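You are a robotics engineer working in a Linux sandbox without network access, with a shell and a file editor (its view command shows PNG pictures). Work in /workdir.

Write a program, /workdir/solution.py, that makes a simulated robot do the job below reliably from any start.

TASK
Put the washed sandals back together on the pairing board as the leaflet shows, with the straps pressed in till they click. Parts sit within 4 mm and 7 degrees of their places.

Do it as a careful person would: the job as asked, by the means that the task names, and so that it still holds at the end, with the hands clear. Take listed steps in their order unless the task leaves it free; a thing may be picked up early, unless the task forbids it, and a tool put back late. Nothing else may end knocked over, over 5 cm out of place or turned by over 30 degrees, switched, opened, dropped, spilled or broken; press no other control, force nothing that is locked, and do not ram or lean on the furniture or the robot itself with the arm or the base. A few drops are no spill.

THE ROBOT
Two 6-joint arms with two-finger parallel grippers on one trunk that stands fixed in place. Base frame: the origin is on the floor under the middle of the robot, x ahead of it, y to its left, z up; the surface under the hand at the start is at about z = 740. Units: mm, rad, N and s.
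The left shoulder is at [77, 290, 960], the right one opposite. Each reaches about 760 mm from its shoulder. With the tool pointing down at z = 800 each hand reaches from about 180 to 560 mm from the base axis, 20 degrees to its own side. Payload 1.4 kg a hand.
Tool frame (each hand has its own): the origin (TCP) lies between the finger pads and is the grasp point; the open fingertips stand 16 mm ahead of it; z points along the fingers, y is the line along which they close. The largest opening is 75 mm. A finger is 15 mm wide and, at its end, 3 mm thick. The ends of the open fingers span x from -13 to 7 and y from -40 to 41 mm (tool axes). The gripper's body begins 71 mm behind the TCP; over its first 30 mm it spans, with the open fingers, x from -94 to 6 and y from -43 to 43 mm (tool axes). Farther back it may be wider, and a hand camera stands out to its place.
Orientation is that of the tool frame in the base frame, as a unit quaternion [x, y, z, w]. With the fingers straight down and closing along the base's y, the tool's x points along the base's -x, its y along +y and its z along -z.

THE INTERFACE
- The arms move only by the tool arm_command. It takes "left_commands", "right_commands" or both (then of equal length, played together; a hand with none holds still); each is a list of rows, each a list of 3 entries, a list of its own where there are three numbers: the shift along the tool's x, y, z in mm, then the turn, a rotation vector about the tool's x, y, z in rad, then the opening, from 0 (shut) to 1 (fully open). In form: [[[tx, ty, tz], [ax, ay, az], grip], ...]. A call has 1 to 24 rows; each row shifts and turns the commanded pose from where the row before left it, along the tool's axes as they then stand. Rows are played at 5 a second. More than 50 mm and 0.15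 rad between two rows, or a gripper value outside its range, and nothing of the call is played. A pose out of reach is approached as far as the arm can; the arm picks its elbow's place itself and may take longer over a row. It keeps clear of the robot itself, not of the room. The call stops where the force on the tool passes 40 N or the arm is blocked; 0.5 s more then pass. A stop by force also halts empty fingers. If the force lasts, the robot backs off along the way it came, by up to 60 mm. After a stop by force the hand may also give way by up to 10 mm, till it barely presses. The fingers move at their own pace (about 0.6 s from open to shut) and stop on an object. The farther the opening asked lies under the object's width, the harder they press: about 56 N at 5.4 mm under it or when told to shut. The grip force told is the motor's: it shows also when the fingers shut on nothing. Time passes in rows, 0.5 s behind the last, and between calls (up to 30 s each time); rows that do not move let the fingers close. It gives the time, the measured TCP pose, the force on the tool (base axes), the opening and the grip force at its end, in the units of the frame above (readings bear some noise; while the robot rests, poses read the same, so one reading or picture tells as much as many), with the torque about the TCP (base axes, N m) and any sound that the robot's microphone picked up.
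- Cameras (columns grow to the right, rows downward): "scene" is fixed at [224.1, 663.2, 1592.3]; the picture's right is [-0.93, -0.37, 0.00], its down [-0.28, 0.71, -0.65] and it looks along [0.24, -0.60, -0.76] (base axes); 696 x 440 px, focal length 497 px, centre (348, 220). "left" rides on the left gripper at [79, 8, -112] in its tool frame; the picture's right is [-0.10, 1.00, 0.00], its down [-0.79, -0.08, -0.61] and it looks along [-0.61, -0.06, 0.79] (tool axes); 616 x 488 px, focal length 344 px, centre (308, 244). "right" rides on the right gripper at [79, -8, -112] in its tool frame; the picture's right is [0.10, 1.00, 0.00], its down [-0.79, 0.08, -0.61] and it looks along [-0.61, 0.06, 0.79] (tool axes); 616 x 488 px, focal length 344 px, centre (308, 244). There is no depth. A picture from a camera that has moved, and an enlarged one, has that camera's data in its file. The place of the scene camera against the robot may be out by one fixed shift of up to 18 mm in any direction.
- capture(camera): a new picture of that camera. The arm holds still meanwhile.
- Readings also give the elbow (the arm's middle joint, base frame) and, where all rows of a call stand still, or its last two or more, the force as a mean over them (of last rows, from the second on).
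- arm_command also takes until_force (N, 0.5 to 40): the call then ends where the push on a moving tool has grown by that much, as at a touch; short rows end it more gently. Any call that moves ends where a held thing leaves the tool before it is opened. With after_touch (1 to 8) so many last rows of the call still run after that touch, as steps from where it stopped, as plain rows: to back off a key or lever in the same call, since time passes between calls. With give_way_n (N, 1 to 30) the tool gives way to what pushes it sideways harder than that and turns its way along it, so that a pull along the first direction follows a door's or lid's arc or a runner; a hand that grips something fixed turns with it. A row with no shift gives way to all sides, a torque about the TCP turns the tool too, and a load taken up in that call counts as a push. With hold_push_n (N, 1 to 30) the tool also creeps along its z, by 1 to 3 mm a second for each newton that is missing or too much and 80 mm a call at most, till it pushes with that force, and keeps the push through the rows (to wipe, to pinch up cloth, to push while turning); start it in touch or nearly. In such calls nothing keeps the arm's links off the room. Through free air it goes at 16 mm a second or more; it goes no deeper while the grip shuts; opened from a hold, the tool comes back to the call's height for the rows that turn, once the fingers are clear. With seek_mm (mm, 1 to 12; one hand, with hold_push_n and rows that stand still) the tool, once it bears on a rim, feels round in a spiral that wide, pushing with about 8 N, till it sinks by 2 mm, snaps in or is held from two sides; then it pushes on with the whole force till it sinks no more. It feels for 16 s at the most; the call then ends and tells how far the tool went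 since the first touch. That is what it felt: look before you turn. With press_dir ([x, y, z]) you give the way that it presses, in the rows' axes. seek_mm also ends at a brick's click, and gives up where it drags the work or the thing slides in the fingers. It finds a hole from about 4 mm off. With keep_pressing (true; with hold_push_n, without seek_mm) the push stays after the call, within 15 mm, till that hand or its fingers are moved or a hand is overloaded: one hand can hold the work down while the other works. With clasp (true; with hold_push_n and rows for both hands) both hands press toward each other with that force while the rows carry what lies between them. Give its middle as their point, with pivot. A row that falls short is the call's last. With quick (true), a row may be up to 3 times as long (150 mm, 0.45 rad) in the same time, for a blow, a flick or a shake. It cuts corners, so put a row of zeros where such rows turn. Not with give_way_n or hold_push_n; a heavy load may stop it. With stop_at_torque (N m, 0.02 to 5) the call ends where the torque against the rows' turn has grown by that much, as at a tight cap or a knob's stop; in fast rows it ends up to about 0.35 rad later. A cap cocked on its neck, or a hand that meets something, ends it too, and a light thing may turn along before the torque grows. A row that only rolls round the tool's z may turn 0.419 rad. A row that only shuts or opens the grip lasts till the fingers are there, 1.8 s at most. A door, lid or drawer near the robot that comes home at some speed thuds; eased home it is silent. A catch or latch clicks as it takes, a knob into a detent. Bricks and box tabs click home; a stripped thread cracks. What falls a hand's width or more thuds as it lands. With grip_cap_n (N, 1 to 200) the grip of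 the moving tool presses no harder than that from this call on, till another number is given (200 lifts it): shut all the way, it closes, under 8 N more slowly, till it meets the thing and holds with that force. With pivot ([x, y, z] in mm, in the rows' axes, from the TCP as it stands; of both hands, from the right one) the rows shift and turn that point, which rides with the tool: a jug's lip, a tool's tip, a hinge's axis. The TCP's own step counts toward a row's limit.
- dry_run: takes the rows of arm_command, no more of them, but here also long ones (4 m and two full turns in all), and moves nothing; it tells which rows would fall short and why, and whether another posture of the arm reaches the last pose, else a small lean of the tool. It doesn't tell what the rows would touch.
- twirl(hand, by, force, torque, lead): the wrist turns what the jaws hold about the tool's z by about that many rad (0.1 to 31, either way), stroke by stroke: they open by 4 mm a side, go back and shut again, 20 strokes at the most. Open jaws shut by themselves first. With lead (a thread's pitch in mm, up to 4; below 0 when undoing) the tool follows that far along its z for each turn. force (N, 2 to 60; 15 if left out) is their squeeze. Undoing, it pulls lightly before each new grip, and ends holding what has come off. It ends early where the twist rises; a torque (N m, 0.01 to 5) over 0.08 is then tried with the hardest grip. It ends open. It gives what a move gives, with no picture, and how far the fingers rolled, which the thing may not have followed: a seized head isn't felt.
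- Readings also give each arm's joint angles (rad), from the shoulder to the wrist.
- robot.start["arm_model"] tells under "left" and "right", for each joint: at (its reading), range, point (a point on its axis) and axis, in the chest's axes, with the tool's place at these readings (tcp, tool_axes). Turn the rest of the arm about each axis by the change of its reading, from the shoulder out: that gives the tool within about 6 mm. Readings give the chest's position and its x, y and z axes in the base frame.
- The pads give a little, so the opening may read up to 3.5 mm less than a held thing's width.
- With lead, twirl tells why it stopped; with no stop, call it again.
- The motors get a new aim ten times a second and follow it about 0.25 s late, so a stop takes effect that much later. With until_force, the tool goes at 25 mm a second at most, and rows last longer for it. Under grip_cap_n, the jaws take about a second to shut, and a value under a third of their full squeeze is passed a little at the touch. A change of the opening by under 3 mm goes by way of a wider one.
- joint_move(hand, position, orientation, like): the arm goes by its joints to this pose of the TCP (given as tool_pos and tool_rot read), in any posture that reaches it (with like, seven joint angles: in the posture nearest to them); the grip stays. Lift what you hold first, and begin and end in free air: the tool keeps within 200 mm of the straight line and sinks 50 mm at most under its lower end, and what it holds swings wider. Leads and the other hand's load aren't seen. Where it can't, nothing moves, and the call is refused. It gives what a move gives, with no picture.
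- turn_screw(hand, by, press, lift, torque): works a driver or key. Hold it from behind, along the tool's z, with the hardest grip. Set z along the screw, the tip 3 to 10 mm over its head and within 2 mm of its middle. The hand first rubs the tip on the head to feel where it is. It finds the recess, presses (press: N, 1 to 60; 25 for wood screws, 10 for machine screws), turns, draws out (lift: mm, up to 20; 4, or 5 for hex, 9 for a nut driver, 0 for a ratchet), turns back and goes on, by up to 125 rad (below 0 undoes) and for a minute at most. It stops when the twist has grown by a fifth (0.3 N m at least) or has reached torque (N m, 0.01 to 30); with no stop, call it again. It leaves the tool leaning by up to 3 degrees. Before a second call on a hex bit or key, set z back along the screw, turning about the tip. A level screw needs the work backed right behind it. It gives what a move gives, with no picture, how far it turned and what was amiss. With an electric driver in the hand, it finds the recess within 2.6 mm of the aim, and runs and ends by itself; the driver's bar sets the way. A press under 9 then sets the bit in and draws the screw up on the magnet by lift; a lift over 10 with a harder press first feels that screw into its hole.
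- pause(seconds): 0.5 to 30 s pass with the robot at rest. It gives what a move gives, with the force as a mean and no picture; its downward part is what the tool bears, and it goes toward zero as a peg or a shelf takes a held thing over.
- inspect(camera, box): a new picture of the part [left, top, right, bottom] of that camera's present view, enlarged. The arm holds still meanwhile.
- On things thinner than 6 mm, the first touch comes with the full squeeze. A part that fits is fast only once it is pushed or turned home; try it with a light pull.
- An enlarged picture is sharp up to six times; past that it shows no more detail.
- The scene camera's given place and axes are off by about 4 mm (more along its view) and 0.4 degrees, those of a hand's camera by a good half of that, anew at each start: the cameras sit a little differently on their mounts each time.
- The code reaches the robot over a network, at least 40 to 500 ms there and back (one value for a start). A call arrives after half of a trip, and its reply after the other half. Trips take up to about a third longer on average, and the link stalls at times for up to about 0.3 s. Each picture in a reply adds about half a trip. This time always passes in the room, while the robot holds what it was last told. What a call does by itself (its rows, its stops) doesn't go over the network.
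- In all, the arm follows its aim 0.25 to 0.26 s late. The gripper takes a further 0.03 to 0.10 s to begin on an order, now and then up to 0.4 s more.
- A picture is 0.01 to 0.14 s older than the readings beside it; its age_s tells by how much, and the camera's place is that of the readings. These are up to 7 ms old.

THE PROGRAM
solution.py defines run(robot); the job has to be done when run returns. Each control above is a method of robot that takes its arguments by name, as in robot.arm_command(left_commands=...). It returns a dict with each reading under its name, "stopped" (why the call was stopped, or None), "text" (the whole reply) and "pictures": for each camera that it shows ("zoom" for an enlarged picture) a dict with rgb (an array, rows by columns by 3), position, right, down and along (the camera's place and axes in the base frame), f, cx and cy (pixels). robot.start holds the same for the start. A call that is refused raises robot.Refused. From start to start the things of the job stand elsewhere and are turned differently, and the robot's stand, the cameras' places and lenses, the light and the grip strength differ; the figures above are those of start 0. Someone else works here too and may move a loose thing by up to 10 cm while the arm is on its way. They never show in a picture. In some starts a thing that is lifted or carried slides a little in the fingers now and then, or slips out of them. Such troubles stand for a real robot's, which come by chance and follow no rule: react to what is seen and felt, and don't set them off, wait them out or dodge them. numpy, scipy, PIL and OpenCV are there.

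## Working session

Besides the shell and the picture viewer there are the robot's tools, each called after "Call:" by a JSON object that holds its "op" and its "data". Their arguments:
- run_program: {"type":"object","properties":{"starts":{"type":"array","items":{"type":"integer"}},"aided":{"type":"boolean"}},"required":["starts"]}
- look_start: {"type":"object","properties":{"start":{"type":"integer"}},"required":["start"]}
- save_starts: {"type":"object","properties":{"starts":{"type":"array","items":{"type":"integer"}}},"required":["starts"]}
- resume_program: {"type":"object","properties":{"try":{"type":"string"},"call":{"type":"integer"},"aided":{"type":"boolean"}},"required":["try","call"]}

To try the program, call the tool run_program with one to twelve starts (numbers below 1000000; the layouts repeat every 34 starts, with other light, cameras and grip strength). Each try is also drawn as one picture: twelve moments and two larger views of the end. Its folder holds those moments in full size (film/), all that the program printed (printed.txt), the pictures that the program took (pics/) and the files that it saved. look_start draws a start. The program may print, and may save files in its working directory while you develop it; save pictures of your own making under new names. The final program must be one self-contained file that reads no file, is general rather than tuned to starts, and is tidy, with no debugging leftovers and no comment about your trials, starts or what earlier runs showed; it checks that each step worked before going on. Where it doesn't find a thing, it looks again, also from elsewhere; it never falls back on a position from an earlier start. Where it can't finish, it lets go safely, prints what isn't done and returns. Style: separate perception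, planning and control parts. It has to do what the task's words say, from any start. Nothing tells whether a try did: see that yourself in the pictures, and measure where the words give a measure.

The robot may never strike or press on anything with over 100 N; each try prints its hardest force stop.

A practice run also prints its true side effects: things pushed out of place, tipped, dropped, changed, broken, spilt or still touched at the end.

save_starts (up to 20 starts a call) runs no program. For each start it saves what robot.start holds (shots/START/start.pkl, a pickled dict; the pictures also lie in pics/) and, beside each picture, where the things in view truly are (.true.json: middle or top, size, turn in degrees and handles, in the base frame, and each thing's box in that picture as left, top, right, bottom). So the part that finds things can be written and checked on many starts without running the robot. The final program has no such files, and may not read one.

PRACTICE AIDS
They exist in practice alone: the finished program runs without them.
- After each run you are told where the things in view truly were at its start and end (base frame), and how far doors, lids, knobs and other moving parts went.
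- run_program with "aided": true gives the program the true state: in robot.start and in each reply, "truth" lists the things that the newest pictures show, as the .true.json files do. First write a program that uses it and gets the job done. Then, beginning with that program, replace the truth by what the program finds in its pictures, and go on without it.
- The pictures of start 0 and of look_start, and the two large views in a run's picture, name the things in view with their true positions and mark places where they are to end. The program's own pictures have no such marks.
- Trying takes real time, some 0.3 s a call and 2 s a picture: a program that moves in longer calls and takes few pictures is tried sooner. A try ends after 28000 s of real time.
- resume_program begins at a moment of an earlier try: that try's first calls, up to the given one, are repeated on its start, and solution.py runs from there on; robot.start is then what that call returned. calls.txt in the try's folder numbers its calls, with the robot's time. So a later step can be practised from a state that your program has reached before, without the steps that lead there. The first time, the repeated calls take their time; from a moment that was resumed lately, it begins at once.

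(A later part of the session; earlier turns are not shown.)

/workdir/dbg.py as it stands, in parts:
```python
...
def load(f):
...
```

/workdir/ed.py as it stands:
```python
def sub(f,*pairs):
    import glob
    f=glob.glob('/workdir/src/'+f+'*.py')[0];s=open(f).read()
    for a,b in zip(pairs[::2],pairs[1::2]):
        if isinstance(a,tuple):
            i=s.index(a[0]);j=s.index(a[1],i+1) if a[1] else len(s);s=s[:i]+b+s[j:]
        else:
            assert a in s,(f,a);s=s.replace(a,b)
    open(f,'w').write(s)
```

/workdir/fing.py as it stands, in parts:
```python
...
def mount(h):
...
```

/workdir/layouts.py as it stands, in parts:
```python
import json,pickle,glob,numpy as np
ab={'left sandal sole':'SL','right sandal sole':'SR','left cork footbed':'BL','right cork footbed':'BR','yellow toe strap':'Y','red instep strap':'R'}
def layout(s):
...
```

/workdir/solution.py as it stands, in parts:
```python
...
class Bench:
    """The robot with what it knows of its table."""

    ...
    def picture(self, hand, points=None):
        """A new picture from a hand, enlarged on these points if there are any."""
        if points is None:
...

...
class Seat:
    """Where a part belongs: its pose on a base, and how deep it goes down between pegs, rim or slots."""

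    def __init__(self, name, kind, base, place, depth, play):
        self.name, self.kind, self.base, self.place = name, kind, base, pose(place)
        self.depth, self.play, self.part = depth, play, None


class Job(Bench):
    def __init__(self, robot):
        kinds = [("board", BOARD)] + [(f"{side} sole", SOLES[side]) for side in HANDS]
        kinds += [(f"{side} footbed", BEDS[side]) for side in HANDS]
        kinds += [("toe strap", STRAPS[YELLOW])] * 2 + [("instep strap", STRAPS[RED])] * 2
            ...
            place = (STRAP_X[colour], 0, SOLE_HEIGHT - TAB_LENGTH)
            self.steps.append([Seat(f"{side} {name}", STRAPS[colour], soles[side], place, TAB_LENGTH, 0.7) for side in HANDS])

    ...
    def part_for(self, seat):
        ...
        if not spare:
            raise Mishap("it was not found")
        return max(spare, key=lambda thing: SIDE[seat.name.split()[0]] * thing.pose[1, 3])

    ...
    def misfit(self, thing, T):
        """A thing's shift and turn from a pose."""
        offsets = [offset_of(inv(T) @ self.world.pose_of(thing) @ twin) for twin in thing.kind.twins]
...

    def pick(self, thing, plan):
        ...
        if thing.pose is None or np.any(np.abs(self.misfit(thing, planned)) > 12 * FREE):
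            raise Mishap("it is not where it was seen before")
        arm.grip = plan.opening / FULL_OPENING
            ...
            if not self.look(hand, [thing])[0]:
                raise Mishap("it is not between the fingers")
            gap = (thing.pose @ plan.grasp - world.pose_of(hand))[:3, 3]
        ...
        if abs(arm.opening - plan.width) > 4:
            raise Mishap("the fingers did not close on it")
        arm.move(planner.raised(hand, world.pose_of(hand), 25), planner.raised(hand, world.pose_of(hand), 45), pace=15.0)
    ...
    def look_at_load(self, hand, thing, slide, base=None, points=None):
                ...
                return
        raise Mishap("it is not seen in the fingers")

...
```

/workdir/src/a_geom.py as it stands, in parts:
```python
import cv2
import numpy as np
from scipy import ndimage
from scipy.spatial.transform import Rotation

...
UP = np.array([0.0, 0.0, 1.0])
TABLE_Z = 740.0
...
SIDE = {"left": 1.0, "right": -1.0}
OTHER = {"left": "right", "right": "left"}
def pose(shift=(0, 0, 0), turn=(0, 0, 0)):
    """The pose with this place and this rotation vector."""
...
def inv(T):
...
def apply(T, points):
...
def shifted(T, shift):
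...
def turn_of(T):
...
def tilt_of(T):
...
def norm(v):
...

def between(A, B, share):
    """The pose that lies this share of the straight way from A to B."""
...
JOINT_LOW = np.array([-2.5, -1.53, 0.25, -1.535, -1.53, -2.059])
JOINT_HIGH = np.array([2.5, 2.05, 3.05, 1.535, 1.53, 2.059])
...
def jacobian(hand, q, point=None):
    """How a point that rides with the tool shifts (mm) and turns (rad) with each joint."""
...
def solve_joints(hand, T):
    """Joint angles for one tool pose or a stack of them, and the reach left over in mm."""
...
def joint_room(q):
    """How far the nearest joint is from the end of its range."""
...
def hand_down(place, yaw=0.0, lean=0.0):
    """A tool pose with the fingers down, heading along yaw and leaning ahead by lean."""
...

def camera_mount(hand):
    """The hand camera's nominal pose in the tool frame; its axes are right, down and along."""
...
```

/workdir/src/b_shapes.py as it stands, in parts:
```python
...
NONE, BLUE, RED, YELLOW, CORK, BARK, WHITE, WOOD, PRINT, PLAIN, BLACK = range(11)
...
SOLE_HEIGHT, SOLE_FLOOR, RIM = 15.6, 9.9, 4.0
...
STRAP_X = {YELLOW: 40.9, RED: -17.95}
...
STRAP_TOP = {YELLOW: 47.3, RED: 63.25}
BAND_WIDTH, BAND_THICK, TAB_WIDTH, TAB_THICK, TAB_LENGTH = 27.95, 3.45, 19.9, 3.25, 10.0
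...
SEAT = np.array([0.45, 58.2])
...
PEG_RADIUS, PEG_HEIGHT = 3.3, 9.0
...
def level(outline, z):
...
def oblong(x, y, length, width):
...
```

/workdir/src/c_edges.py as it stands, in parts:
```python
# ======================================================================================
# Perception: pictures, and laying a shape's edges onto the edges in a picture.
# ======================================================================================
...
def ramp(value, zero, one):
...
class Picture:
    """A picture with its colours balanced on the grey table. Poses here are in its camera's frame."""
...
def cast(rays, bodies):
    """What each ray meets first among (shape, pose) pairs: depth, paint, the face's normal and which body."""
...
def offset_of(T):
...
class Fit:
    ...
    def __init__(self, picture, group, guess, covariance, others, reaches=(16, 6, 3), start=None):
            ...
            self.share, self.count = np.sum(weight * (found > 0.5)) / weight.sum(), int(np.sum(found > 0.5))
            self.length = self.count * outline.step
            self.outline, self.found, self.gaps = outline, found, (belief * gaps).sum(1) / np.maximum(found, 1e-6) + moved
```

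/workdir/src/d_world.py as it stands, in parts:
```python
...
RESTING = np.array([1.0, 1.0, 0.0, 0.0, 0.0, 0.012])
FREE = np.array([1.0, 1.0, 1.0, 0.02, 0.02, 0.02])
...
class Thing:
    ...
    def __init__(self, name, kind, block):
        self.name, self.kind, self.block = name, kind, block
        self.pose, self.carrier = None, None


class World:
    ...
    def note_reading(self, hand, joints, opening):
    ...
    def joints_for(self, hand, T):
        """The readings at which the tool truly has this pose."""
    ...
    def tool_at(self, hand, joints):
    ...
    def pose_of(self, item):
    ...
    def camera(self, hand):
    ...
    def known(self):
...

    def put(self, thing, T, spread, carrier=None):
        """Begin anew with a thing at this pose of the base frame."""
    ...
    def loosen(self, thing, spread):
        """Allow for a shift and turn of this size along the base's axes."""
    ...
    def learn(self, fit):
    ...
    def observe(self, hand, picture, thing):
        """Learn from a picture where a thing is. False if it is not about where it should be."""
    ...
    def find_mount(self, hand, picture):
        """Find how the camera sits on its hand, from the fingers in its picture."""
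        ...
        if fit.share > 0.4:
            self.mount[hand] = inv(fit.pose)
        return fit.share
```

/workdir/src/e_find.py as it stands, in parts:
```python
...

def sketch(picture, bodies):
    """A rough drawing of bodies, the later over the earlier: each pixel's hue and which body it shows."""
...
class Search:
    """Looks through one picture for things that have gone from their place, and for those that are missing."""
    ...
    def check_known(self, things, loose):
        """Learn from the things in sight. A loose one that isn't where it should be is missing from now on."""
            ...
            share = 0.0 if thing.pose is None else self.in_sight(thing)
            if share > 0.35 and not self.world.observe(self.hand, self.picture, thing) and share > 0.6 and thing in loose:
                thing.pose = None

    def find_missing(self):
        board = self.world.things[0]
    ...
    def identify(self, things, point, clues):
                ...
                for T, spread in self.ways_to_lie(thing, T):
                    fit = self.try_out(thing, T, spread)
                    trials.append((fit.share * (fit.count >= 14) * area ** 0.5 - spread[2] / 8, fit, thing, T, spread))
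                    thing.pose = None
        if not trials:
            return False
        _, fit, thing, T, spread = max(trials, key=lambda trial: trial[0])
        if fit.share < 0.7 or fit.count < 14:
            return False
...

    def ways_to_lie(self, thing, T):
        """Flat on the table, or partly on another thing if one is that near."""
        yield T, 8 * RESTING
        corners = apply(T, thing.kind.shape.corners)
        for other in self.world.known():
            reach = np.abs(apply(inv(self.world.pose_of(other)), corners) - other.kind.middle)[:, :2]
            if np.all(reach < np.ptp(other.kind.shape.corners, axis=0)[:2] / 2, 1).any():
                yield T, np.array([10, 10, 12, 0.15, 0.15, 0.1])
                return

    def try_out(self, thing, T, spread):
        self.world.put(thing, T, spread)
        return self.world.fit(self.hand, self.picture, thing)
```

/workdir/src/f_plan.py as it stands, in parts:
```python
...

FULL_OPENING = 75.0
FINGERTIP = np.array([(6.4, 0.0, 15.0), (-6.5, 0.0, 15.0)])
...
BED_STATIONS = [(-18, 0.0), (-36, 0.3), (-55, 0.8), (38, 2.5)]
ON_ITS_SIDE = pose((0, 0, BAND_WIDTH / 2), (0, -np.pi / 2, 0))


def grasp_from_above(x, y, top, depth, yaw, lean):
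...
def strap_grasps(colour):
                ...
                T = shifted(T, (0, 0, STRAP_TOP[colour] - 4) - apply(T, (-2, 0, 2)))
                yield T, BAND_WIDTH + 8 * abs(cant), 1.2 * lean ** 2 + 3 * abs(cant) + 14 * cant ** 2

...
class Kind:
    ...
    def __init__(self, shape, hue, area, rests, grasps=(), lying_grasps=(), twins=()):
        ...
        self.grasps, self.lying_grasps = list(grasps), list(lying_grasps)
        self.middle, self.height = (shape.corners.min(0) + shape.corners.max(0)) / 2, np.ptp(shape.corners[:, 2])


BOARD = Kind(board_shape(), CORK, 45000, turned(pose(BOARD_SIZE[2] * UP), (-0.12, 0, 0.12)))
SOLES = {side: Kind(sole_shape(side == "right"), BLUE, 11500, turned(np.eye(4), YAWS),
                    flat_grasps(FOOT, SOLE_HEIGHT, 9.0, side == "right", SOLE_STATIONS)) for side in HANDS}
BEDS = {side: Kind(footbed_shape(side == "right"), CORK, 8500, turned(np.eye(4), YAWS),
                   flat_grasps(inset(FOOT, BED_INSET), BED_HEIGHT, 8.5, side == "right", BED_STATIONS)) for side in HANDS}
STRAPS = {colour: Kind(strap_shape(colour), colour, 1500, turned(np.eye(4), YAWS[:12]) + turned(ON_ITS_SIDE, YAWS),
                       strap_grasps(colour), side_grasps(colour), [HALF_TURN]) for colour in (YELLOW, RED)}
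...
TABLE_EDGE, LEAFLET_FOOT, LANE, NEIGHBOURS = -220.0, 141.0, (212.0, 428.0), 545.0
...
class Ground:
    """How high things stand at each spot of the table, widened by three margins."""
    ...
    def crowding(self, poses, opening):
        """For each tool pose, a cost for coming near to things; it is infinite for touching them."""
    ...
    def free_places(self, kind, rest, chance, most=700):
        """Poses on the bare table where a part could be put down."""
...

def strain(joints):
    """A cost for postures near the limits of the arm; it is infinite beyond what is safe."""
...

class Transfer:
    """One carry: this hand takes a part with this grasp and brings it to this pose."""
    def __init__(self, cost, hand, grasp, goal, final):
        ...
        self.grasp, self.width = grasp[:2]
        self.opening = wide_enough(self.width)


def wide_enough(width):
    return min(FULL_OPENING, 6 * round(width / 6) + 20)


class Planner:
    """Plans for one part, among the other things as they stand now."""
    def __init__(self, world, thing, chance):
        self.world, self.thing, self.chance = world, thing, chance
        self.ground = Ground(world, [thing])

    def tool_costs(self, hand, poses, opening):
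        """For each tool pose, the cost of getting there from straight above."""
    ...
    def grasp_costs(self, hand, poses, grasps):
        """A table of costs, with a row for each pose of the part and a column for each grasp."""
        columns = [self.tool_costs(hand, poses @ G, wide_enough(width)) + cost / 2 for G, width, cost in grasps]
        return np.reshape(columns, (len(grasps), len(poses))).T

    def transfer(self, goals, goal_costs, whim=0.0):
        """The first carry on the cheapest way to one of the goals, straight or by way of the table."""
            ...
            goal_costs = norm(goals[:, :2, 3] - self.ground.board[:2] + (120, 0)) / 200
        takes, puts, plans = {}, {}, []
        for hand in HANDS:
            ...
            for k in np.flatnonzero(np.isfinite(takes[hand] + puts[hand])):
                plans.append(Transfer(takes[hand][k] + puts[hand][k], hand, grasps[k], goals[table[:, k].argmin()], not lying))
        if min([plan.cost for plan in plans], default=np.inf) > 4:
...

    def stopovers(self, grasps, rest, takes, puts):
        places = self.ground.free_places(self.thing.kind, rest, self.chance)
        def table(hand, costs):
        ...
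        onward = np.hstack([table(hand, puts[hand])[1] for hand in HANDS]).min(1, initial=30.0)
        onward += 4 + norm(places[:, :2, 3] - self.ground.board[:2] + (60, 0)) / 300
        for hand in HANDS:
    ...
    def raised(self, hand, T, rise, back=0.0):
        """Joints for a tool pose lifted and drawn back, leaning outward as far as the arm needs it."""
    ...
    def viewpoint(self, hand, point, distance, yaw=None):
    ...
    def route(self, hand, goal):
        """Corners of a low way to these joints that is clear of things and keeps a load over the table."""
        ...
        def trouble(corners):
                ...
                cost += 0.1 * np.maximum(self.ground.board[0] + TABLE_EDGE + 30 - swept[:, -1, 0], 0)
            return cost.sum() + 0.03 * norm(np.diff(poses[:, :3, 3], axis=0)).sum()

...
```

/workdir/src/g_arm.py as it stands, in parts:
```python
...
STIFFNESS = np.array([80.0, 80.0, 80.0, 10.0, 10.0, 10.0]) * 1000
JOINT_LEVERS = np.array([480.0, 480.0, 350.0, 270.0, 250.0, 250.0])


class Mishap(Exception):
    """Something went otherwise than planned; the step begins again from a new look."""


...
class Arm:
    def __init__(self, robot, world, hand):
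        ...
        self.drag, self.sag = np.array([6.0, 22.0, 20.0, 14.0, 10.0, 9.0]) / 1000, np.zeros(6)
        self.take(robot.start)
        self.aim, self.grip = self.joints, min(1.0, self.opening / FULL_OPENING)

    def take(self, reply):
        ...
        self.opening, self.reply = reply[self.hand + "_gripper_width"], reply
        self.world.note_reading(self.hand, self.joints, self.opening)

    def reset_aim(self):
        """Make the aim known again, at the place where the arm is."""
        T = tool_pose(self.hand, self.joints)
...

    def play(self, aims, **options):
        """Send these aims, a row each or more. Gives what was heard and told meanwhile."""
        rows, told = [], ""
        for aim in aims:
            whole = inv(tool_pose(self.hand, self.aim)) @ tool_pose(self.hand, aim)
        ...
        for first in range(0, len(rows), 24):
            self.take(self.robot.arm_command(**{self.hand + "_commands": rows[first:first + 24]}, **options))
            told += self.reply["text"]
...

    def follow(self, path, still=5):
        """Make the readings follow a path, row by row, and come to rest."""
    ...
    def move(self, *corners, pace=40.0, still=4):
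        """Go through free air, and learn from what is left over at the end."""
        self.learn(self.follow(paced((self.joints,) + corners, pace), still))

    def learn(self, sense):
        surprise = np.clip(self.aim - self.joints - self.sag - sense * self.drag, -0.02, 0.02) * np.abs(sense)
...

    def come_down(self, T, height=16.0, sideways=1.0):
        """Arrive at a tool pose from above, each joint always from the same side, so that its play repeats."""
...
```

```bash
cd /workdir && cp -r src tmp/src_v1 && cat > tmp/e1.py <<'E'
from ed import sub
sub('a_','''import cv2
import numpy as np
from scipy import ndimage
''','''"""Puts a pair of sandals together on the pairing board: soles, footbeds, toe straps, instep straps.

Perception lays the parts' known shapes onto the hand cameras' pictures. Planning chooses an arm, a grasp and a
way for each part. Control lines the part up by sight, lets it sink into its seat and presses straps till they click.
"""

import cv2
import numpy as np
from scipy import ndimage
from scipy.optimize import linprog
''',
('def between(','# ====='),'',
'def camera_mount(','''def drawn_up(T, rise):
    """A tool pose lifted in the plane of its fingers, so that they keep their distance from what is between them."""
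    way = UP - T[2, 1] * T[:3, 1]
    return shifted(T, rise * way / max(way[2], 0.6))


def camera_mount(''')
sub('c_',('            self.length = ',''),'\n\n')
sub('d_','self.pose, self.carrier = None, None\n','self.pose, self.carrier, self.last_place = None, None, None\n',
'    def put(self','''    def riders(self, item):
        return [thing for thing in self.known() if thing.carrier == item]

    def heights(self, points, without=()):
        """How high the table or the known things stand under each point."""
        from_above = inv(pose(1e5 * UP, (np.pi, 0, 0)))
        seen = apply(from_above, points)
        bodies = [(thing.kind.shape, from_above @ self.pose_of(thing)) for thing in self.known() if thing not in without]
        return np.maximum(1e5 - cast(seen / seen[:, 2:], bodies)[0], TABLE_Z)

    def forget(self, thing):
        thing.last_place = apply(self.pose_of(thing), thing.kind.middle)
        thing.pose = thing.carrier = None

    def put(self''',
'''            self.mount[hand] = inv(fit.pose)
        return fit.share
''','''            self.mount[hand] = inv(fit.pose)
''')
sub('e_','''and thing in loose:
                thing.pose = None''','''and thing in loose:
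                self.world.forget(thing)''',
'''                    fit = self.try_out(thing, T, spread)
                    trials.append((fit.share * (fit.count >= 14) * area ** 0.5 - spread[2] / 8, fit, thing, T, spread))
                    thing.pose = None
''','''                    fit = self.try_out(thing, T, spread)
                    thing.pose = None
                    if fit.count >= 14 and self.could_lie(thing.kind, self.world.camera(self.hand) @ fit.pose):
                        trials.append((fit.share * area ** 0.5 - 1.5 * (spread[2] > 0), fit, thing, T, spread))
''',
'if fit.share < 0.7 or fit.count < 14:','if fit.share < 0.72:',
('    def ways_to_lie','    def try_out'),'''    def ways_to_lie(self, thing, T):
        """Flat on the table; tilted, if another thing is that near; or nearer to the camera, on top of others."""
        yield T, 8 * RESTING
        if self.clearances(thing.kind, T, 14.0)[0] < -3:
            yield T, np.array([10, 10, 12, 0.15, 0.15, 0.1])
        middle = apply(T, thing.kind.middle)
        ray = self.world.camera(self.hand)[:3, 3] - middle
        for rise in (10, 20, 30, 40):
            settled = self.settled(thing.kind, shifted(T, ray * rise / max(ray[2], 50)))
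            if abs(apply(settled, thing.kind.middle)[2] - middle[2] - rise) < 7:
                yield settled, np.array([8, 8, 6, 0.12, 0.12, 0.1])

    def settled(self, kind, T):
        """The pose in which a level part comes to rest on what is under it."""
        points, middle = apply(T, kind.underside), apply(T, kind.middle)
        plane = np.column_stack([np.ones(len(points)), (points - middle)[:, :2]])
        rise, *slope = linprog([1, 0, 0], -plane, points[:, 2] - self.world.heights(points),
                               bounds=[(None, None), (-0.7, 0.7), (-0.7, 0.7)]).x
        return pose(middle + rise * UP, np.arctan([slope[1], -slope[0], 0])) @ shifted(T, -middle)

    def clearances(self, kind, T, doubt):
        """The least and the most room that there may be under a part whose place is this much in doubt."""
        points = apply(T, kind.underside)
        around = points + level(oblong(0, 0, doubt, doubt), 0)[:, None]
        gaps = points[:, 2] - self.world.heights(around.reshape(-1, 3)).reshape(4, -1)
        return gaps.min(), gaps.max(0).min()

    def could_lie(self, kind, T):
        """False for a pose in the air, in another thing or in the leaflet, whose pictures look like parts."""
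        if kind is BOARD:
            return True
        x, y, _ = apply(T, kind.middle) - self.world.things[0].pose[:3, 3]
        least, most = self.clearances(kind, T, 16.0)
        return least < 14 and most > -14 and (x < LEAFLET_FOOT or abs(y) > LANE[0])

''')
sub('f_','''        self.middle, self.height = (shape.corners.min(0) + shape.corners.max(0)) / 2, np.ptp(shape.corners[:, 2])
''','''        self.middle, self.height = (shape.corners.min(0) + shape.corners.max(0)) / 2, np.ptp(shape.corners[:, 2])
        self.flat, self.feet = self.height < 30, shape.corners[shape.corners[:, 2] < 0.1]
        self.underside = np.vstack([self.feet * share for share in (1, 0.7, 0.3)]) if self.flat else shape.corners
''',
'''                yield T, BAND_WIDTH + 8 * abs(cant), 1.2''','''                yield T, BAND_WIDTH + 4 * abs(cant), 1.2''',
'''        self.opening = wide_enough(self.width)


def wide_enough(width):
    return min(FULL_OPENING, 6 * round(width / 6) + 20)
''','''        self.opening = wide_enough(self.grasp, self.width)


def wide_enough(grasp, width):
    return min(FULL_OPENING, width + 22 + 30 * min(abs(grasp[2, 1]), 0.4))
''','wide_enough(width)) + cost','wide_enough(G, width)) + cost',
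'self.ground = Ground(world, [thing])','self.ground = Ground(world, [] if thing is None else [thing] + world.riders(thing))',
('    def transfer(','        takes, puts'),'''    def transfer(self, goals=None, whim=0.0):
        """The first carry on the cheapest way to one of the goals, straight or by way of the table.

        A strap on its side is first stood up. Without goals the part is only put out of the way.
        """
        kind, here = self.thing.kind, self.world.pose_of(self.thing)
        lying = tilt_of(here) > 0.8
        grasps, rest = (kind.lying_grasps, ON_ITS_SIDE) if lying else (kind.grasps, np.eye(4))
        final = goals is not None and not lying
        if final:
            goal_costs = np.zeros(len(goals))
        else:
            aside = goals is None
            goals = self.ground.free_places(kind, ALMOST_UPRIGHT if lying else rest, self.chance)
            goal_costs = self.remoteness(goals) + aside * 6 * ramp(norm(goals[:, :2, 3] - here[:2, 3]), 150, 50)
''',
'goals[table[:, k].argmin()], not lying))','goals[table[:, k].argmin()], final))',
'    def stopovers(','''    def remoteness(self, places):
        return norm(places[:, :2, 3] - self.ground.board[:2] + (80, 0)) / 250

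    def nearest_free_place(self, hand):
        """Where a part that is held anyhow can best be put down."""
        kind, here = self.thing.kind, self.world.pose_of(self.thing)
        rests = [np.eye(4)] + [ON_ITS_SIDE @ twin for twin in kind.twins if not kind.flat]
        places = np.vstack([self.ground.free_places(kind, rest, self.chance) for rest in rests])
        costs = self.tool_costs(hand, places @ inv(self.thing.pose), self.world.opening[hand] + 18)
        costs += norm(places[:, :2, 3] - here[:2, 3]) / 100 + 8 * (places[:, 2, 2] < 0.5)
        return places[costs.argmin()] if np.isfinite(costs).any() else None

    def stopovers(''',
'onward += 4 + norm(places[:, :2, 3] - self.ground.board[:2] + (60, 0)) / 300','onward += 4 + self.remoteness(places)',
'''(0, -np.pi / 2, 0))
''','''(0, -np.pi / 2, 0))
ALMOST_UPRIGHT = pose(turn=(0, -0.1, 0))
''',
'''            return cost.sum() + 0.03 * norm(np.diff(poses[:, :3, 3], axis=0)).sum()''',
'''            steps = np.diff(poses[:, :3, 3], axis=0)
            low = ramp(swept[1:, :, 2].min(1) - TABLE_Z, STRAP_TOP[RED] + 8, 0)
            return cost.sum() + 0.03 * norm(steps).sum() + 0.15 * low @ norm(steps[:, :2])''')
sub('g_',
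'''JOINT_LEVERS = np.array([480.0, 480.0, 350.0, 270.0, 250.0, 250.0])
''','''JOINT_LEVERS = np.array([480.0, 480.0, 350.0, 270.0, 250.0, 250.0])
SHOULDER = np.eye(6)[1]
# The way each joint last moves in a swoop, and how far it comes.
SWOOP_SENSE = np.array([-1.0, 1.0, 1.0, -1.0, 1.0, -1.0])
SWOOP_RUN = np.array([0.018, 0.042, 0.036, 0.03, 0.028, 0.028])
''',
'''        self.take(robot.start)
''','''        self.swoop_lag, self.clicks = None, 0
        self.take(robot.start)
''',
'''        self.world.note_reading(self.hand, self.joints, self.opening)
''','''        self.world.note_reading(self.hand, self.joints, self.opening)
        heard = " ".join(line for line in reply.get("text", "").splitlines() if line.startswith("heard"))
        self.clicks += ("snap" in heard) - ("pop" in heard)
''',
('    def play(','        for aim in aims'),'''    def play(self, aims):
        """Send these aims, a row each or more."""
        rows = []
''',
('            self.take(self.robot.arm_command','    def follow'),'''            try:
                self.take(self.robot.arm_command(**{self.hand + "_commands": rows[first:first + 24]}))
                trouble = self.reply["stopped"]
            except self.robot.Refused as refusal:
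                trouble = str(refusal)
            if trouble:
                self.reset_aim()
                raise Mishap(f"the {self.hand} arm did not get there: {trouble}")

''',
'''        self.learn(self.follow(paced((self.joints,) + corners, pace), still))
''','''        self.learn(self.follow(paced((self.joints,) + corners, pace), still))
        self.swoop_lag = None
''',
('    def come_down',''),'''    def swoop(self, goal):
        """Lift the hand and bring it to these joints, the shoulder last.

        The joints stick and jump in small moves, but this one gesture leaves them short by the same amount each
        time, so that it can be allowed for.
        """
        first = self.swoop_lag is None
        lag = self.sag + SWOOP_SENSE * self.drag if first else self.swoop_lag
        aim, back = goal + lag, -SWOOP_SENSE * (SWOOP_RUN + 2 * self.drag)
        up, aside = back * SHOULDER, back * (1 - SHOULDER)
        lifted = np.where(SHOULDER > 0, aim + up, self.aim)
        aims = [(self.aim + lifted) / 2, lifted] + [aim + up + share * aside for share in (0.6, 1, 1, 0.5, 0.17, 0, 0)]
        self.play(np.clip(aims + [aim + share * up for share in (0.5, 0.3, 0.15, 0, 0, 0)], JOINT_LOW, JOINT_HIGH))
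        self.swoop_lag = lag + (1.0 if first else 0.6) * (self.aim - self.joints - lag)

    def dip(self, turn):
        """After a swoop, go on down by the shoulder alone."""
        self.play([self.aim + share * turn * SHOULDER for share in (0.4, 0.7, 1, 1, 1)])

    def push_down(self, force):
        """Push down so many newtons harder, with each joint bearing its share, so that none gives way."""
        lead = -force * jacobian(self.hand, self.joints)[2] / STIFFNESS
        self.play([self.aim + share * lead for share in (0.5, 1, 1, 1)])

    def relax(self):
        self.play(np.linspace(self.aim, self.joints + self.sag, 4)[1:])

    def set_fingers(self, opening, rows=1):
        self.grip = float(np.clip(opening / FULL_OPENING, 0, 1))
        self.play([self.aim] * rows)


''')
E
python3 tmp/e1.py 2>&1 || PYTHONPATH=. python3 tmp/e1.py
cat > src/h_job.py <<'E'
# ======================================================================================
# Control: looking and moving about, picking things up and putting them down.
# ======================================================================================

# Points of the left half of the table that a survey looks at, in two rounds.
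SURVEY_POINTS = [[(430, 80), (380, 340), (560, 360), (690, 300)], [(330, 40), (480, 540), (760, 320), (300, 480)]]


def survey_views(turns):
    """Views of the whole table, as (hand, point, distance, from which side)."""
    return [(hand, np.array([x, y * SIDE[hand], TABLE_Z]), 400, turn * SIDE[hand])
            for turn in turns for points in SURVEY_POINTS for hand in HANDS for x, y in points]


def views_of(point, distance):
    hand = "left" if point[1] > 0 else "right"
    hands = [hand, OTHER[hand] if abs(point[1]) < 150 else hand, hand]
    return [(hand, np.array([*point[:2], TABLE_Z]), distance, turn * SIDE[hand]) for hand, turn in zip(hands, (0, -1.0, 0.9))]


class Bench:
    """The robot with what it knows of its table."""

    def __init__(self, robot, kinds):
        self.robot, self.world, self.chance = robot, World(kinds), np.random.default_rng(0)
        self.arms = {hand: Arm(robot, self.world, hand) for hand in HANDS}
        self.first_pictures = {hand: Picture(robot.start["pictures"][hand]) for hand in HANDS}
        self.board, self.parked = self.world.things[0], set()
        for hand in HANDS:
            self.world.find_mount(hand, self.first_pictures[hand])

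    def planner(self, thing=None):
        return Planner(self.world, thing, self.chance)

    def loose(self):
        return [thing for thing in self.world.riders(None) if thing is not self.board]

    def misfit(self, thing, T):
        """A thing's shift and turn from a pose."""
        offsets = [offset_of(inv(T) @ self.world.pose_of(thing) @ twin) for twin in thing.kind.twins]
        return min(offsets, key=lambda offset: norm(offset[3:]))

    def picture(self, hand, points=None):
        """A new picture from a hand, enlarged on these points if there are any."""
        whole = self.first_pictures[hand]
        if points is None:
            return Picture(self.robot.capture(camera=hand)["pictures"][hand], whole.grey)
        pixels = whole.pixels(apply(inv(self.world.camera(hand)), points)).clip(0, whole.size)
        size = whole.size * np.clip(((np.ptp(pixels, axis=0) + 30) / whole.size).max(), 0.25, 1.0)
        corner = ((pixels.min(0) + pixels.max(0) - size) / 2).clip(0, whole.size - size)
        box = np.round([*corner, *(corner + size)]).astype(int).tolist()
        return Picture(self.robot.inspect(camera=hand, box=box)["pictures"]["zoom"], whole.grey)

    def look_round(self, hand):
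        search = Search(self.world, hand, self.picture(hand))
        search.check_known([self.board] + self.loose(), self.loose())
        search.find_missing()

    def survey(self, views, enough):
        """Take one view after another till enough has been found."""
        for hand, *view in views:
            if enough():
                return
            self.travel(hand, self.planner().viewpoint(hand, *view))
            self.look_round(hand)

    def travel(self, hand, joints, load=None):
        self.park(OTHER[hand])
        self.parked.discard(hand)
        arm = self.arms[hand]
        if load is None:
            arm.grip = 1.0
        arm.move(*self.planner(load).route(hand, joints), pace=42.0 if load is None else 30.0)

    def park(self, hand):
        if hand not in self.parked:
            rest = hand_down((270, 450 * SIDE[hand], 960), 0.6 * SIDE[hand], 0.2)
            self.arms[hand].move(*self.planner().route(hand, solve_joints(hand, rest)[0]), still=2)
            self.parked.add(hand)

    def pick(self, thing, plan):
        world, hand, arm = self.world, plan.hand, self.arms[plan.hand]
        planner, planned = self.planner(thing), thing.pose
        self.travel(hand, planner.raised(hand, drawn_up(planned @ plan.grasp, 28), 27))
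        self.look_round(hand)
        if thing.pose is None or np.any(np.abs(self.misfit(thing, planned)) > 12 * FREE):
            raise Mishap("it is not where it was seen before")
        grasp = min((twin @ plan.grasp for twin in thing.kind.twins),
                    key=lambda G: norm(turn_of(inv(planned @ plan.grasp) @ thing.pose @ G)))
        arm.grip = plan.opening / FULL_OPENING
        self.reach_round(hand, thing, grasp)
        arm.set_fingers(0, rows=3)
        if abs(arm.opening - plan.width) > 4 or arm.opening < EMPTY_GRIP:
            raise Mishap("the fingers did not close on it")
        world.put(thing, thing.pose, FREE, hand)
        arm.move(planner.raised(hand, world.pose_of(hand), 25), planner.raised(hand, world.pose_of(hand), 45), pace=15.0)
        self.look_at_load(hand, thing, 2.0)

    def reach_round(self, hand, thing, grasp):
        """Bring the open fingers down on either side of a thing."""
        world, arm = self.world, self.arms[hand]
        slack, short = np.array([2.5, 3.5, 1.6] if thing.kind.flat else [3.5, 3.5, 3.0]), np.zeros(6)
        for attempt in range(6):
            above, goal = (world.joints_for(hand, drawn_up(thing.pose @ grasp, rise)) + short
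                           for rise in (16 if attempt else 28, 0))
            arm.follow([*paced([arm.joints, above], 12.0), above, *paced([above, goal], 12.0)], still=4)
            short += 0.7 * np.clip(goal - arm.joints - short, -0.03, 0.03)
            world.loosen(thing, RESTING + 0.2 * FREE)
            if not world.observe(hand, self.picture(hand), thing):
                world.forget(thing)
                raise Mishap("it is not between the fingers")
            gap = (inv(thing.pose) @ world.pose_of(hand) - grasp)[:3, 3]
            if np.all(np.abs(gap) < slack * (1 + 0.15 * attempt)):
                return
        raise Mishap("the fingers do not get round it")

    def look_at_load(self, hand, thing, slide, base=None, points=None):
        """See how a held thing sits in the fingers now, and where its base is."""
        world = self.world
        if self.arms[hand].opening < EMPTY_GRIP:
            raise Mishap("it has slipped out of the fingers")
        picture = self.picture(hand, points)
        if base not in (None, self.board):
            world.loosen(base, slide * RESTING)
        base_seen = base is None or world.observe(hand, picture, base)
        if not Search(world, hand, picture).find_load(thing, slide):
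            raise Mishap("it is not seen in the fingers")
        if not base_seen and not world.observe(hand, picture, base):
            raise Mishap(f"the {base.name} is not seen in its place")

    def put_down(self, hand, thing, goal):
        self.travel(hand, self.planner(thing).raised(hand, goal @ inv(thing.pose), 35), thing)
        self.look_at_load(hand, thing, 1.0)
        lowest = apply(goal, thing.kind.shape.corners)[:, 2].min()
        self.arms[hand].follow(paced([self.arms[hand].joints,
                                      self.planner(thing).raised(hand, goal @ inv(thing.pose), TABLE_Z - lowest - 2)], 10.0))
        self.world.forget(thing)
        self.withdraw(hand)
        self.look_round(hand)

    def withdraw(self, hand):
        """Open the fingers, a little at first, and draw them up and away."""
        arm = self.arms[hand]
        arm.relax()
        arm.set_fingers(arm.opening + 18, rows=2)
        planner, T = self.planner(), drawn_up(self.world.pose_of(hand), 25)
        arm.move(planner.raised(hand, T, 0), planner.raised(hand, T, 30), pace=15.0, still=2)
        arm.set_fingers(FULL_OPENING)

    def free_hands(self):
        """After a mishap: put down what is still held, and lift the hand clear."""
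        for hand in set(HANDS) - self.parked:
            for thing in self.world.riders(hand):
                if self.arms[hand].opening > EMPTY_GRIP:
                    place = self.planner(thing).nearest_free_place(hand)
                    if place is not None:
                        return self.put_down(hand, thing, place)
                self.world.forget(thing)
            self.withdraw(hand)


# ======================================================================================
# Control: the job.
# ======================================================================================

MOST_TRIES = 12
HOVER_GAP, DIP = 3.5, 7.0
# After each miss, a part is aimed this far aside from where its seat is seen.
ASIDE = [(0, 0), (0, 0), (0, 0.9), (0, -0.9), (0.8, 0), (-0.8, 0), (0, 1.8), (0, -1.8)]
PUSHES = (4.0, 3.0, 3.0, 3.0)


class Seat:
    """Where a part belongs: its pose on a base, and how deep it goes down between pegs, rim or slots.

    At the height `mouth` over its seat it has to be within `play` of its place.
    """

    def __init__(self, side, name, kind, base, place, depth, mouth, play):
        self.side, self.name, self.kind, self.base, self.place = side, f"{side} {name}", kind, base, pose(place)
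        self.depth, self.mouth, self.play = depth, mouth, play
        self.part, self.tries = None, 0


class Job(Bench):
    def __init__(self, robot):
        kinds = [("board", BOARD)] + [(f"{side} sole", SOLES[side]) for side in HANDS]
        kinds += [(f"{side} footbed", BEDS[side]) for side in HANDS]
        kinds += [("toe strap", STRAPS[YELLOW])] * 2 + [("instep strap", STRAPS[RED])] * 2
        super().__init__(robot, kinds)
        soles = dict(zip(HANDS, self.world.things[1:3]))
        self.steps = [
            [Seat(side, "sole", SOLES[side], self.board, (*SEAT * (1, SIDE[side]), 0), PEG_HEIGHT, 4.0, 1.8) for side in HANDS],
            [Seat(side, "footbed", BEDS[side], soles[side], (0, 0, SOLE_FLOOR), SOLE_HEIGHT - SOLE_FLOOR, 5.5, 1.0)
             for side in HANDS]]
        for name, colour in (("toe strap", YELLOW), ("instep strap", RED)):
            place = (STRAP_X[colour], 0, SOLE_HEIGHT - TAB_LENGTH)
            self.steps.append([Seat(side, name, STRAPS[colour], soles[side], place, TAB_LENGTH, TAB_LENGTH, 0.85)
                               for side in HANDS])
        self.seats = sum(self.steps, [])

    def run(self):
        self.guarded("survey", self.begin)
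        for _ in range(3):
            while (seat := self.next_seat()) is not None:
                seat.tries += 1
                if not self.guarded(seat.name, self.advance, seat) and seat.tries % 3 == 0:
                    self.guarded("check", self.check_seats)
            self.guarded("check", self.check_seats)
            if self.next_seat() is None:
                break
        for hand in HANDS:
            self.guarded("parking", self.park, hand)
        empty = [seat.name for seat in self.seats if seat.part is None]
        print("Not done: " + ", ".join(empty) if empty else "Both sandals are together.")

    def guarded(self, name, step, *args):
        """Take a step. If it goes wrong, say so and get the hands free."""
        try:
            step(*args)
            return True
        except Mishap as mishap:
            print(f"{name}: {mishap}")
        for _ in range(3):
            try:
                self.free_hands()
                break
            except Mishap as mishap:
                print(f"{name}, letting go: {mishap}")
        return False

    def begin(self):
        for arm in self.arms.values():
            arm.reset_aim()
        self.survey(survey_views([0.0]), lambda: len(self.world.known()) == len(self.world.things))

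    def next_seat(self):
        """An empty seat of the first step that is not done, unless that step has been given up."""
        for step in self.steps:
            empty = [seat for seat in step if seat.part is None]
            if empty:
                seat = min(empty, key=lambda seat: seat.tries // 4)
                return seat if seat.tries < MOST_TRIES else None
        return None

    def home(self, seat):
        return self.world.pose_of(seat.base) @ seat.place

    def new_click(self):
        """Whether more straps have clicked home than are counted as seated."""
        seated = sum(seat.part is not None and not seat.kind.flat for seat in self.seats)
        return sum(arm.clicks for arm in self.arms.values()) > seated

    def sits(self, thing, seat):
        error = self.misfit(thing, self.home(seat))
        if seat.kind.flat:
            return norm(error[:2]) < 3.3 and error[2] < 2.2 and abs(error[3]) < 0.07 and abs(error[4]) < 0.025
        return norm(error[:3]) < 4 and norm(error[3:]) < 0.12

    def advance(self, seat):
        """Bring a seat's part one carry nearer to it."""
        thing = self.part_for(seat)
        if self.sits(thing, seat) and (seat.kind.flat or self.new_click()):
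            self.world.put(thing, thing.pose, FREE, seat.base)
            seat.part = thing
            return
        plan, others = None, [other for other in self.loose() if other is not thing]
        in_the_way = [other for other in others if self.distance(other, seat.kind, self.home(seat)) < 8]
        if not in_the_way:
            plan = self.planner(thing).transfer(self.arrivals(seat, [0.0]), whim=0.3 * (seat.tries - 1))
            in_the_way = [other for other in others for T in (thing.pose, self.home(seat))
                          if self.distance(other, seat.kind, T) < 70]
        while plan is None and in_the_way:
            thing = in_the_way.pop(self.chance.integers(len(in_the_way)))
            plan = self.planner(thing).transfer()
        if plan is None:
            self.world.forget(self.part_for(seat))
            raise Mishap("no hand can get at it")
        self.pick(thing, plan)
        if plan.final:
            self.put_in(plan.hand, thing, seat)
        else:
            self.put_down(plan.hand, thing, plan.goal)

    def distance(self, thing, kind, T):
        """About how far, seen from above, a thing is from a part of this kind at this pose."""
        own, other = apply(thing.pose, thing.kind.underside), apply(T, kind.underside)
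        return norm((own[:, None] - other)[..., :2]).min()

    def part_for(self, seat):
        spare = [thing for thing in self.world.things if thing.kind is seat.kind and thing.carrier is None]
        for thing in spare:
            if thing.pose is None and thing.last_place is not None:
                self.survey(views_of(thing.last_place, 330), lambda: thing.pose is not None)
        self.survey(survey_views([0.0, 0.9, -0.9]), lambda: any(thing.pose is not None for thing in spare))
        found = [thing for thing in spare if thing.pose is not None]
        if not found:
            seat.tries += MOST_TRIES // 2
            raise Mishap("it was not found")
        return max(found, key=lambda thing: SIDE[seat.side] * thing.pose[1, 3] + 2000 * self.sits(thing, seat))

    def arrivals(self, seat, tilts):
        """The poses in which a part may arrive at its seat."""
        T = shifted(self.home(seat), 4 * UP)
        return np.array([T @ pose(turn=(0, tilt, 0)) @ twin for twin in seat.kind.twins for tilt in tilts])

    def put_in(self, hand, thing, seat):
        world, arm = self.world, self.arms[hand]
        place = self.way_in(hand, thing, seat)
        self.travel(hand, self.planner(thing).raised(hand, world.pose_of(seat.base) @ place @ inv(thing.pose), 36), thing)
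        self.look_at_load(hand, thing, 1.0, seat.base)
        try:
            self.insert(hand, thing, seat, self.way_in(hand, thing, seat))
        except Mishap:
            if not self.new_click():
                raise
        if seat.kind.flat:
            world.put(thing, world.pose_of(thing), 2 * FREE, seat.base)
        else:
            world.put(thing, self.home(seat), 0.5 * FREE, seat.base)
        seat.part = thing
        self.withdraw(hand)
        if seat.kind.flat and self.doubtful(hand, [seat]):
            self.check_seats()

    def way_in(self, hand, thing, seat):
        """The pose on its base that a part can best be brought to, as it sits in the fingers."""
        tilts = [0.0, 0.03, -0.03] if seat.kind.flat else [0.0, 0.04, -0.04, 0.08, -0.08]
        goals = self.arrivals(seat, tilts)
        tools = goals @ inv(thing.pose)
        costs = strain(self.world.joints_for(hand, tools), 0.5) + 30 * np.tile(np.abs(tilts), len(seat.kind.twins))
        costs += self.planner(thing).ground.crowding(shifted(tools, 3 * UP), self.arms[hand].opening)
        if not np.isfinite(costs).any():
            raise Mishap("it sits too crookedly in the fingers")
        return inv(self.world.pose_of(seat.base)) @ shifted(goals[costs.argmin()], -4 * UP)

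    def insert(self, hand, thing, seat, place):
        """Line a part up just over its seat, dip it in and press it home."""
        world, arm = self.world, self.arms[hand]
        for aside in ASIDE:
            turn = self.line_up(hand, thing, seat, shifted(place, (*aside, seat.mouth)))
            if not self.new_click():
                arm.dip(turn)
            if self.new_click():
                return
            if self.look_closely(hand, thing, seat, 1.0) < seat.depth - 1.5:
                home = world.joints_for(hand, world.pose_of(seat.base) @ place @ inv(thing.pose))
                arm.follow(np.linspace(arm.joints, home, 4)[1:], still=2)
                for force in () if seat.kind.flat else PUSHES:
                    if not self.new_click():
                        arm.push_down(force)
                if seat.kind.flat or self.new_click():
                    return
                arm.relax()
        raise Mishap("it does not go in")

    def line_up(self, hand, thing, seat, mouth):
        """Hover where the shoulder alone will take a part through this pose on its base. Gives the turn for that."""
        world, arm, feet = self.world, self.arms[hand], thing.kind.feet
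        for attempt in range(8):
            target = world.pose_of(seat.base) @ mouth
            goal = world.joints_for(hand, target @ inv(thing.pose))
            if not np.isfinite(strain(goal, 0.25)):
                raise Mishap("it has slid too far in the fingers")
            lever = -jacobian(hand, goal, target[:3, 3])[2, 1]
            arm.swoop(goal - SHOULDER * (seat.depth + HOVER_GAP + 2 * (arm.swoop_lag is None) - seat.mouth) / lever)
            height = self.look_closely(hand, thing, seat, 0.3)
            target = world.pose_of(seat.base) @ mouth
            turn = (world.pose_of(thing)[2, 3] - target[2, 3]) / lever
            landing = inv(target) @ world.tool_at(hand, arm.joints + turn * SHOULDER) @ thing.pose
            miss = np.abs(apply(landing, feet) - feet)[:, :2].max()
            if miss < seat.play * (1 + 0.15 * attempt) or height < seat.depth - 2.5 or self.new_click():
                return turn + DIP / lever
        raise Mishap("it cannot be lined up")

    def look_closely(self, hand, thing, seat, slide):
        """Look at a held part and its seat. Gives how high the part's highest foot still is."""
        points = None if seat.base is self.board else apply(self.home(seat), level(oblong(-15, 0, 130, 110), 0))
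        self.look_at_load(hand, thing, slide, seat.base, points)
        return apply(inv(self.home(seat)) @ self.world.pose_of(thing), thing.kind.feet)[:, 2].max()

    def doubtful(self, hand, seats):
        """Those of these seats whose parts a new picture does not show in their places."""
        world, picture = self.world, self.picture(hand)
        world.observe(hand, picture, self.board)
        parts = [seat.part for seat in seats]
        for base in {seat.base for seat in seats} - {self.board, *parts}:
            world.loosen(base, RESTING)
            world.observe(hand, picture, base)
        for part in parts:
            world.loosen(part, FREE)
        return [seat for seat in seats if not (world.observe(hand, picture, seat.part) and self.sits(seat.part, seat))]

    def check_seats(self):
        """Look over the board. A part that is not seen in its place from any side counts as loose again."""
        world, seats = self.world, [seat for seat in self.seats if seat.part is not None]
        for hand, *view in views_of(self.board.pose[:3, 3], 300) if seats else ():
            self.travel(hand, self.planner().viewpoint(hand, *view))
            seats = self.doubtful(hand, seats)
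            if not seats:
                return
            for seat in seats:
                world.loosen(seat.part, 4 * FREE)
        for seat in seats:
            print(f"{seat.name}: it does not sit in its place")
            world.put(seat.part, world.pose_of(seat.part), 3 * FREE)
            seat.part = None


def run(robot):
    Job(robot).run()
E
cat > tmp/e2.py <<'E'
from ed import sub
sub('f_',('def strain(','class Transfer'),'''def strain(joints, margin=1.0):
    """A cost for postures near the limits of the arm; it is infinite within this share of the safe margin."""
    room, elbow = joint_room(joints), joints[..., 2]
    return np.where((room < 0.07 * margin) | (elbow < 0.36 + 0.16 * margin), np.inf,
                    2 * ramp(room, 0.3, 0.07) ** 2 + 3 * ramp(elbow, 1.1, 0.52) ** 2)


''','FULL_OPENING = 75.0','FULL_OPENING, EMPTY_GRIP = 75.0, 1.0')
sub('e_','    def find_missing(','''    def find_load(self, thing, slide):
        """See how a held thing sits in the fingers: about as before, unless it fits clearly better slid or swung."""
        world, held = self.world, thing.pose
        world.loosen(thing, slide * FREE)
        fit = world.fit(self.hand, self.picture, thing)
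        best = (fit.share * (fit.count >= 16), fit, held, world.covariance.copy())
        for swing in (0.0, 0.2, -0.2, 0.45, -0.45, 0.75, -0.75):
            if best[0] > (0.9 if swing == 0 else 0.62):
                break
            swung = pose(BETWEEN_PADS, (0, swing, 0)) @ shifted(held, -BETWEEN_PADS)
            world.put(thing, world.pose_of(self.hand) @ swung, 5 * FREE, self.hand)
            fit = world.fit(self.hand, self.picture, thing)
            score = fit.share * (fit.count >= 16) - (0.07 if swing == 0 else 0.15)
            if score > best[0]:
                best = (score, fit, swung, world.covariance.copy())
        score, fit, thing.pose, world.covariance = best
        if score < 0.45:
            thing.pose = held
            return False
        world.learn(fit)
        return True

    def find_missing(''','''def sketch(''','''BETWEEN_PADS = np.array([0.0, 0.0, 6.0])


def sketch(''')
sub('d_','''        thing.last_place = apply''','''        for rider in self.riders(thing):
            self.forget(rider)
        thing.last_place = apply''')
E
PYTHONPATH=. python3 tmp/e2.py; python3 -c "
import json;print(json.load(open('shots/0/pics/000_scene.true.json')))" | cut -c1-600; python3 --version
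```

```text
{'time_s': 0.0, 'things': [{'name': 'left sandal sole', 'centre': [432.0, 232.0, 748.0], 'size': [193.0, 95.0, 16.0], 'yaw': 174.0, 'tilt': 0, 'foot_top_z': [740.0, 756.0], 'box': [285, 286, 373, 348]}, {'name': 'left cork footbed', 'centre': [493.0, -397.0, 747.0], 'size': [183.0, 66.0, 14.0], 'yaw': -46.0, 'tilt': 0, 'foot_top_z': [740.0, 754.0]}, {'name': 'right sandal sole', 'centre': [542.0, -225.0, 748.0], 'size': [192.0, 95.0, 16.0], 'yaw': 178.0, 'tilt': 0, 'foot_top_z': [740.0, 756.0], 'box': [324, 135, 374, 170]}, {'name': 'right cork footbed', 'centre': [485.0, 338.0, 747.0], 'size'
Python 3.13.15
```

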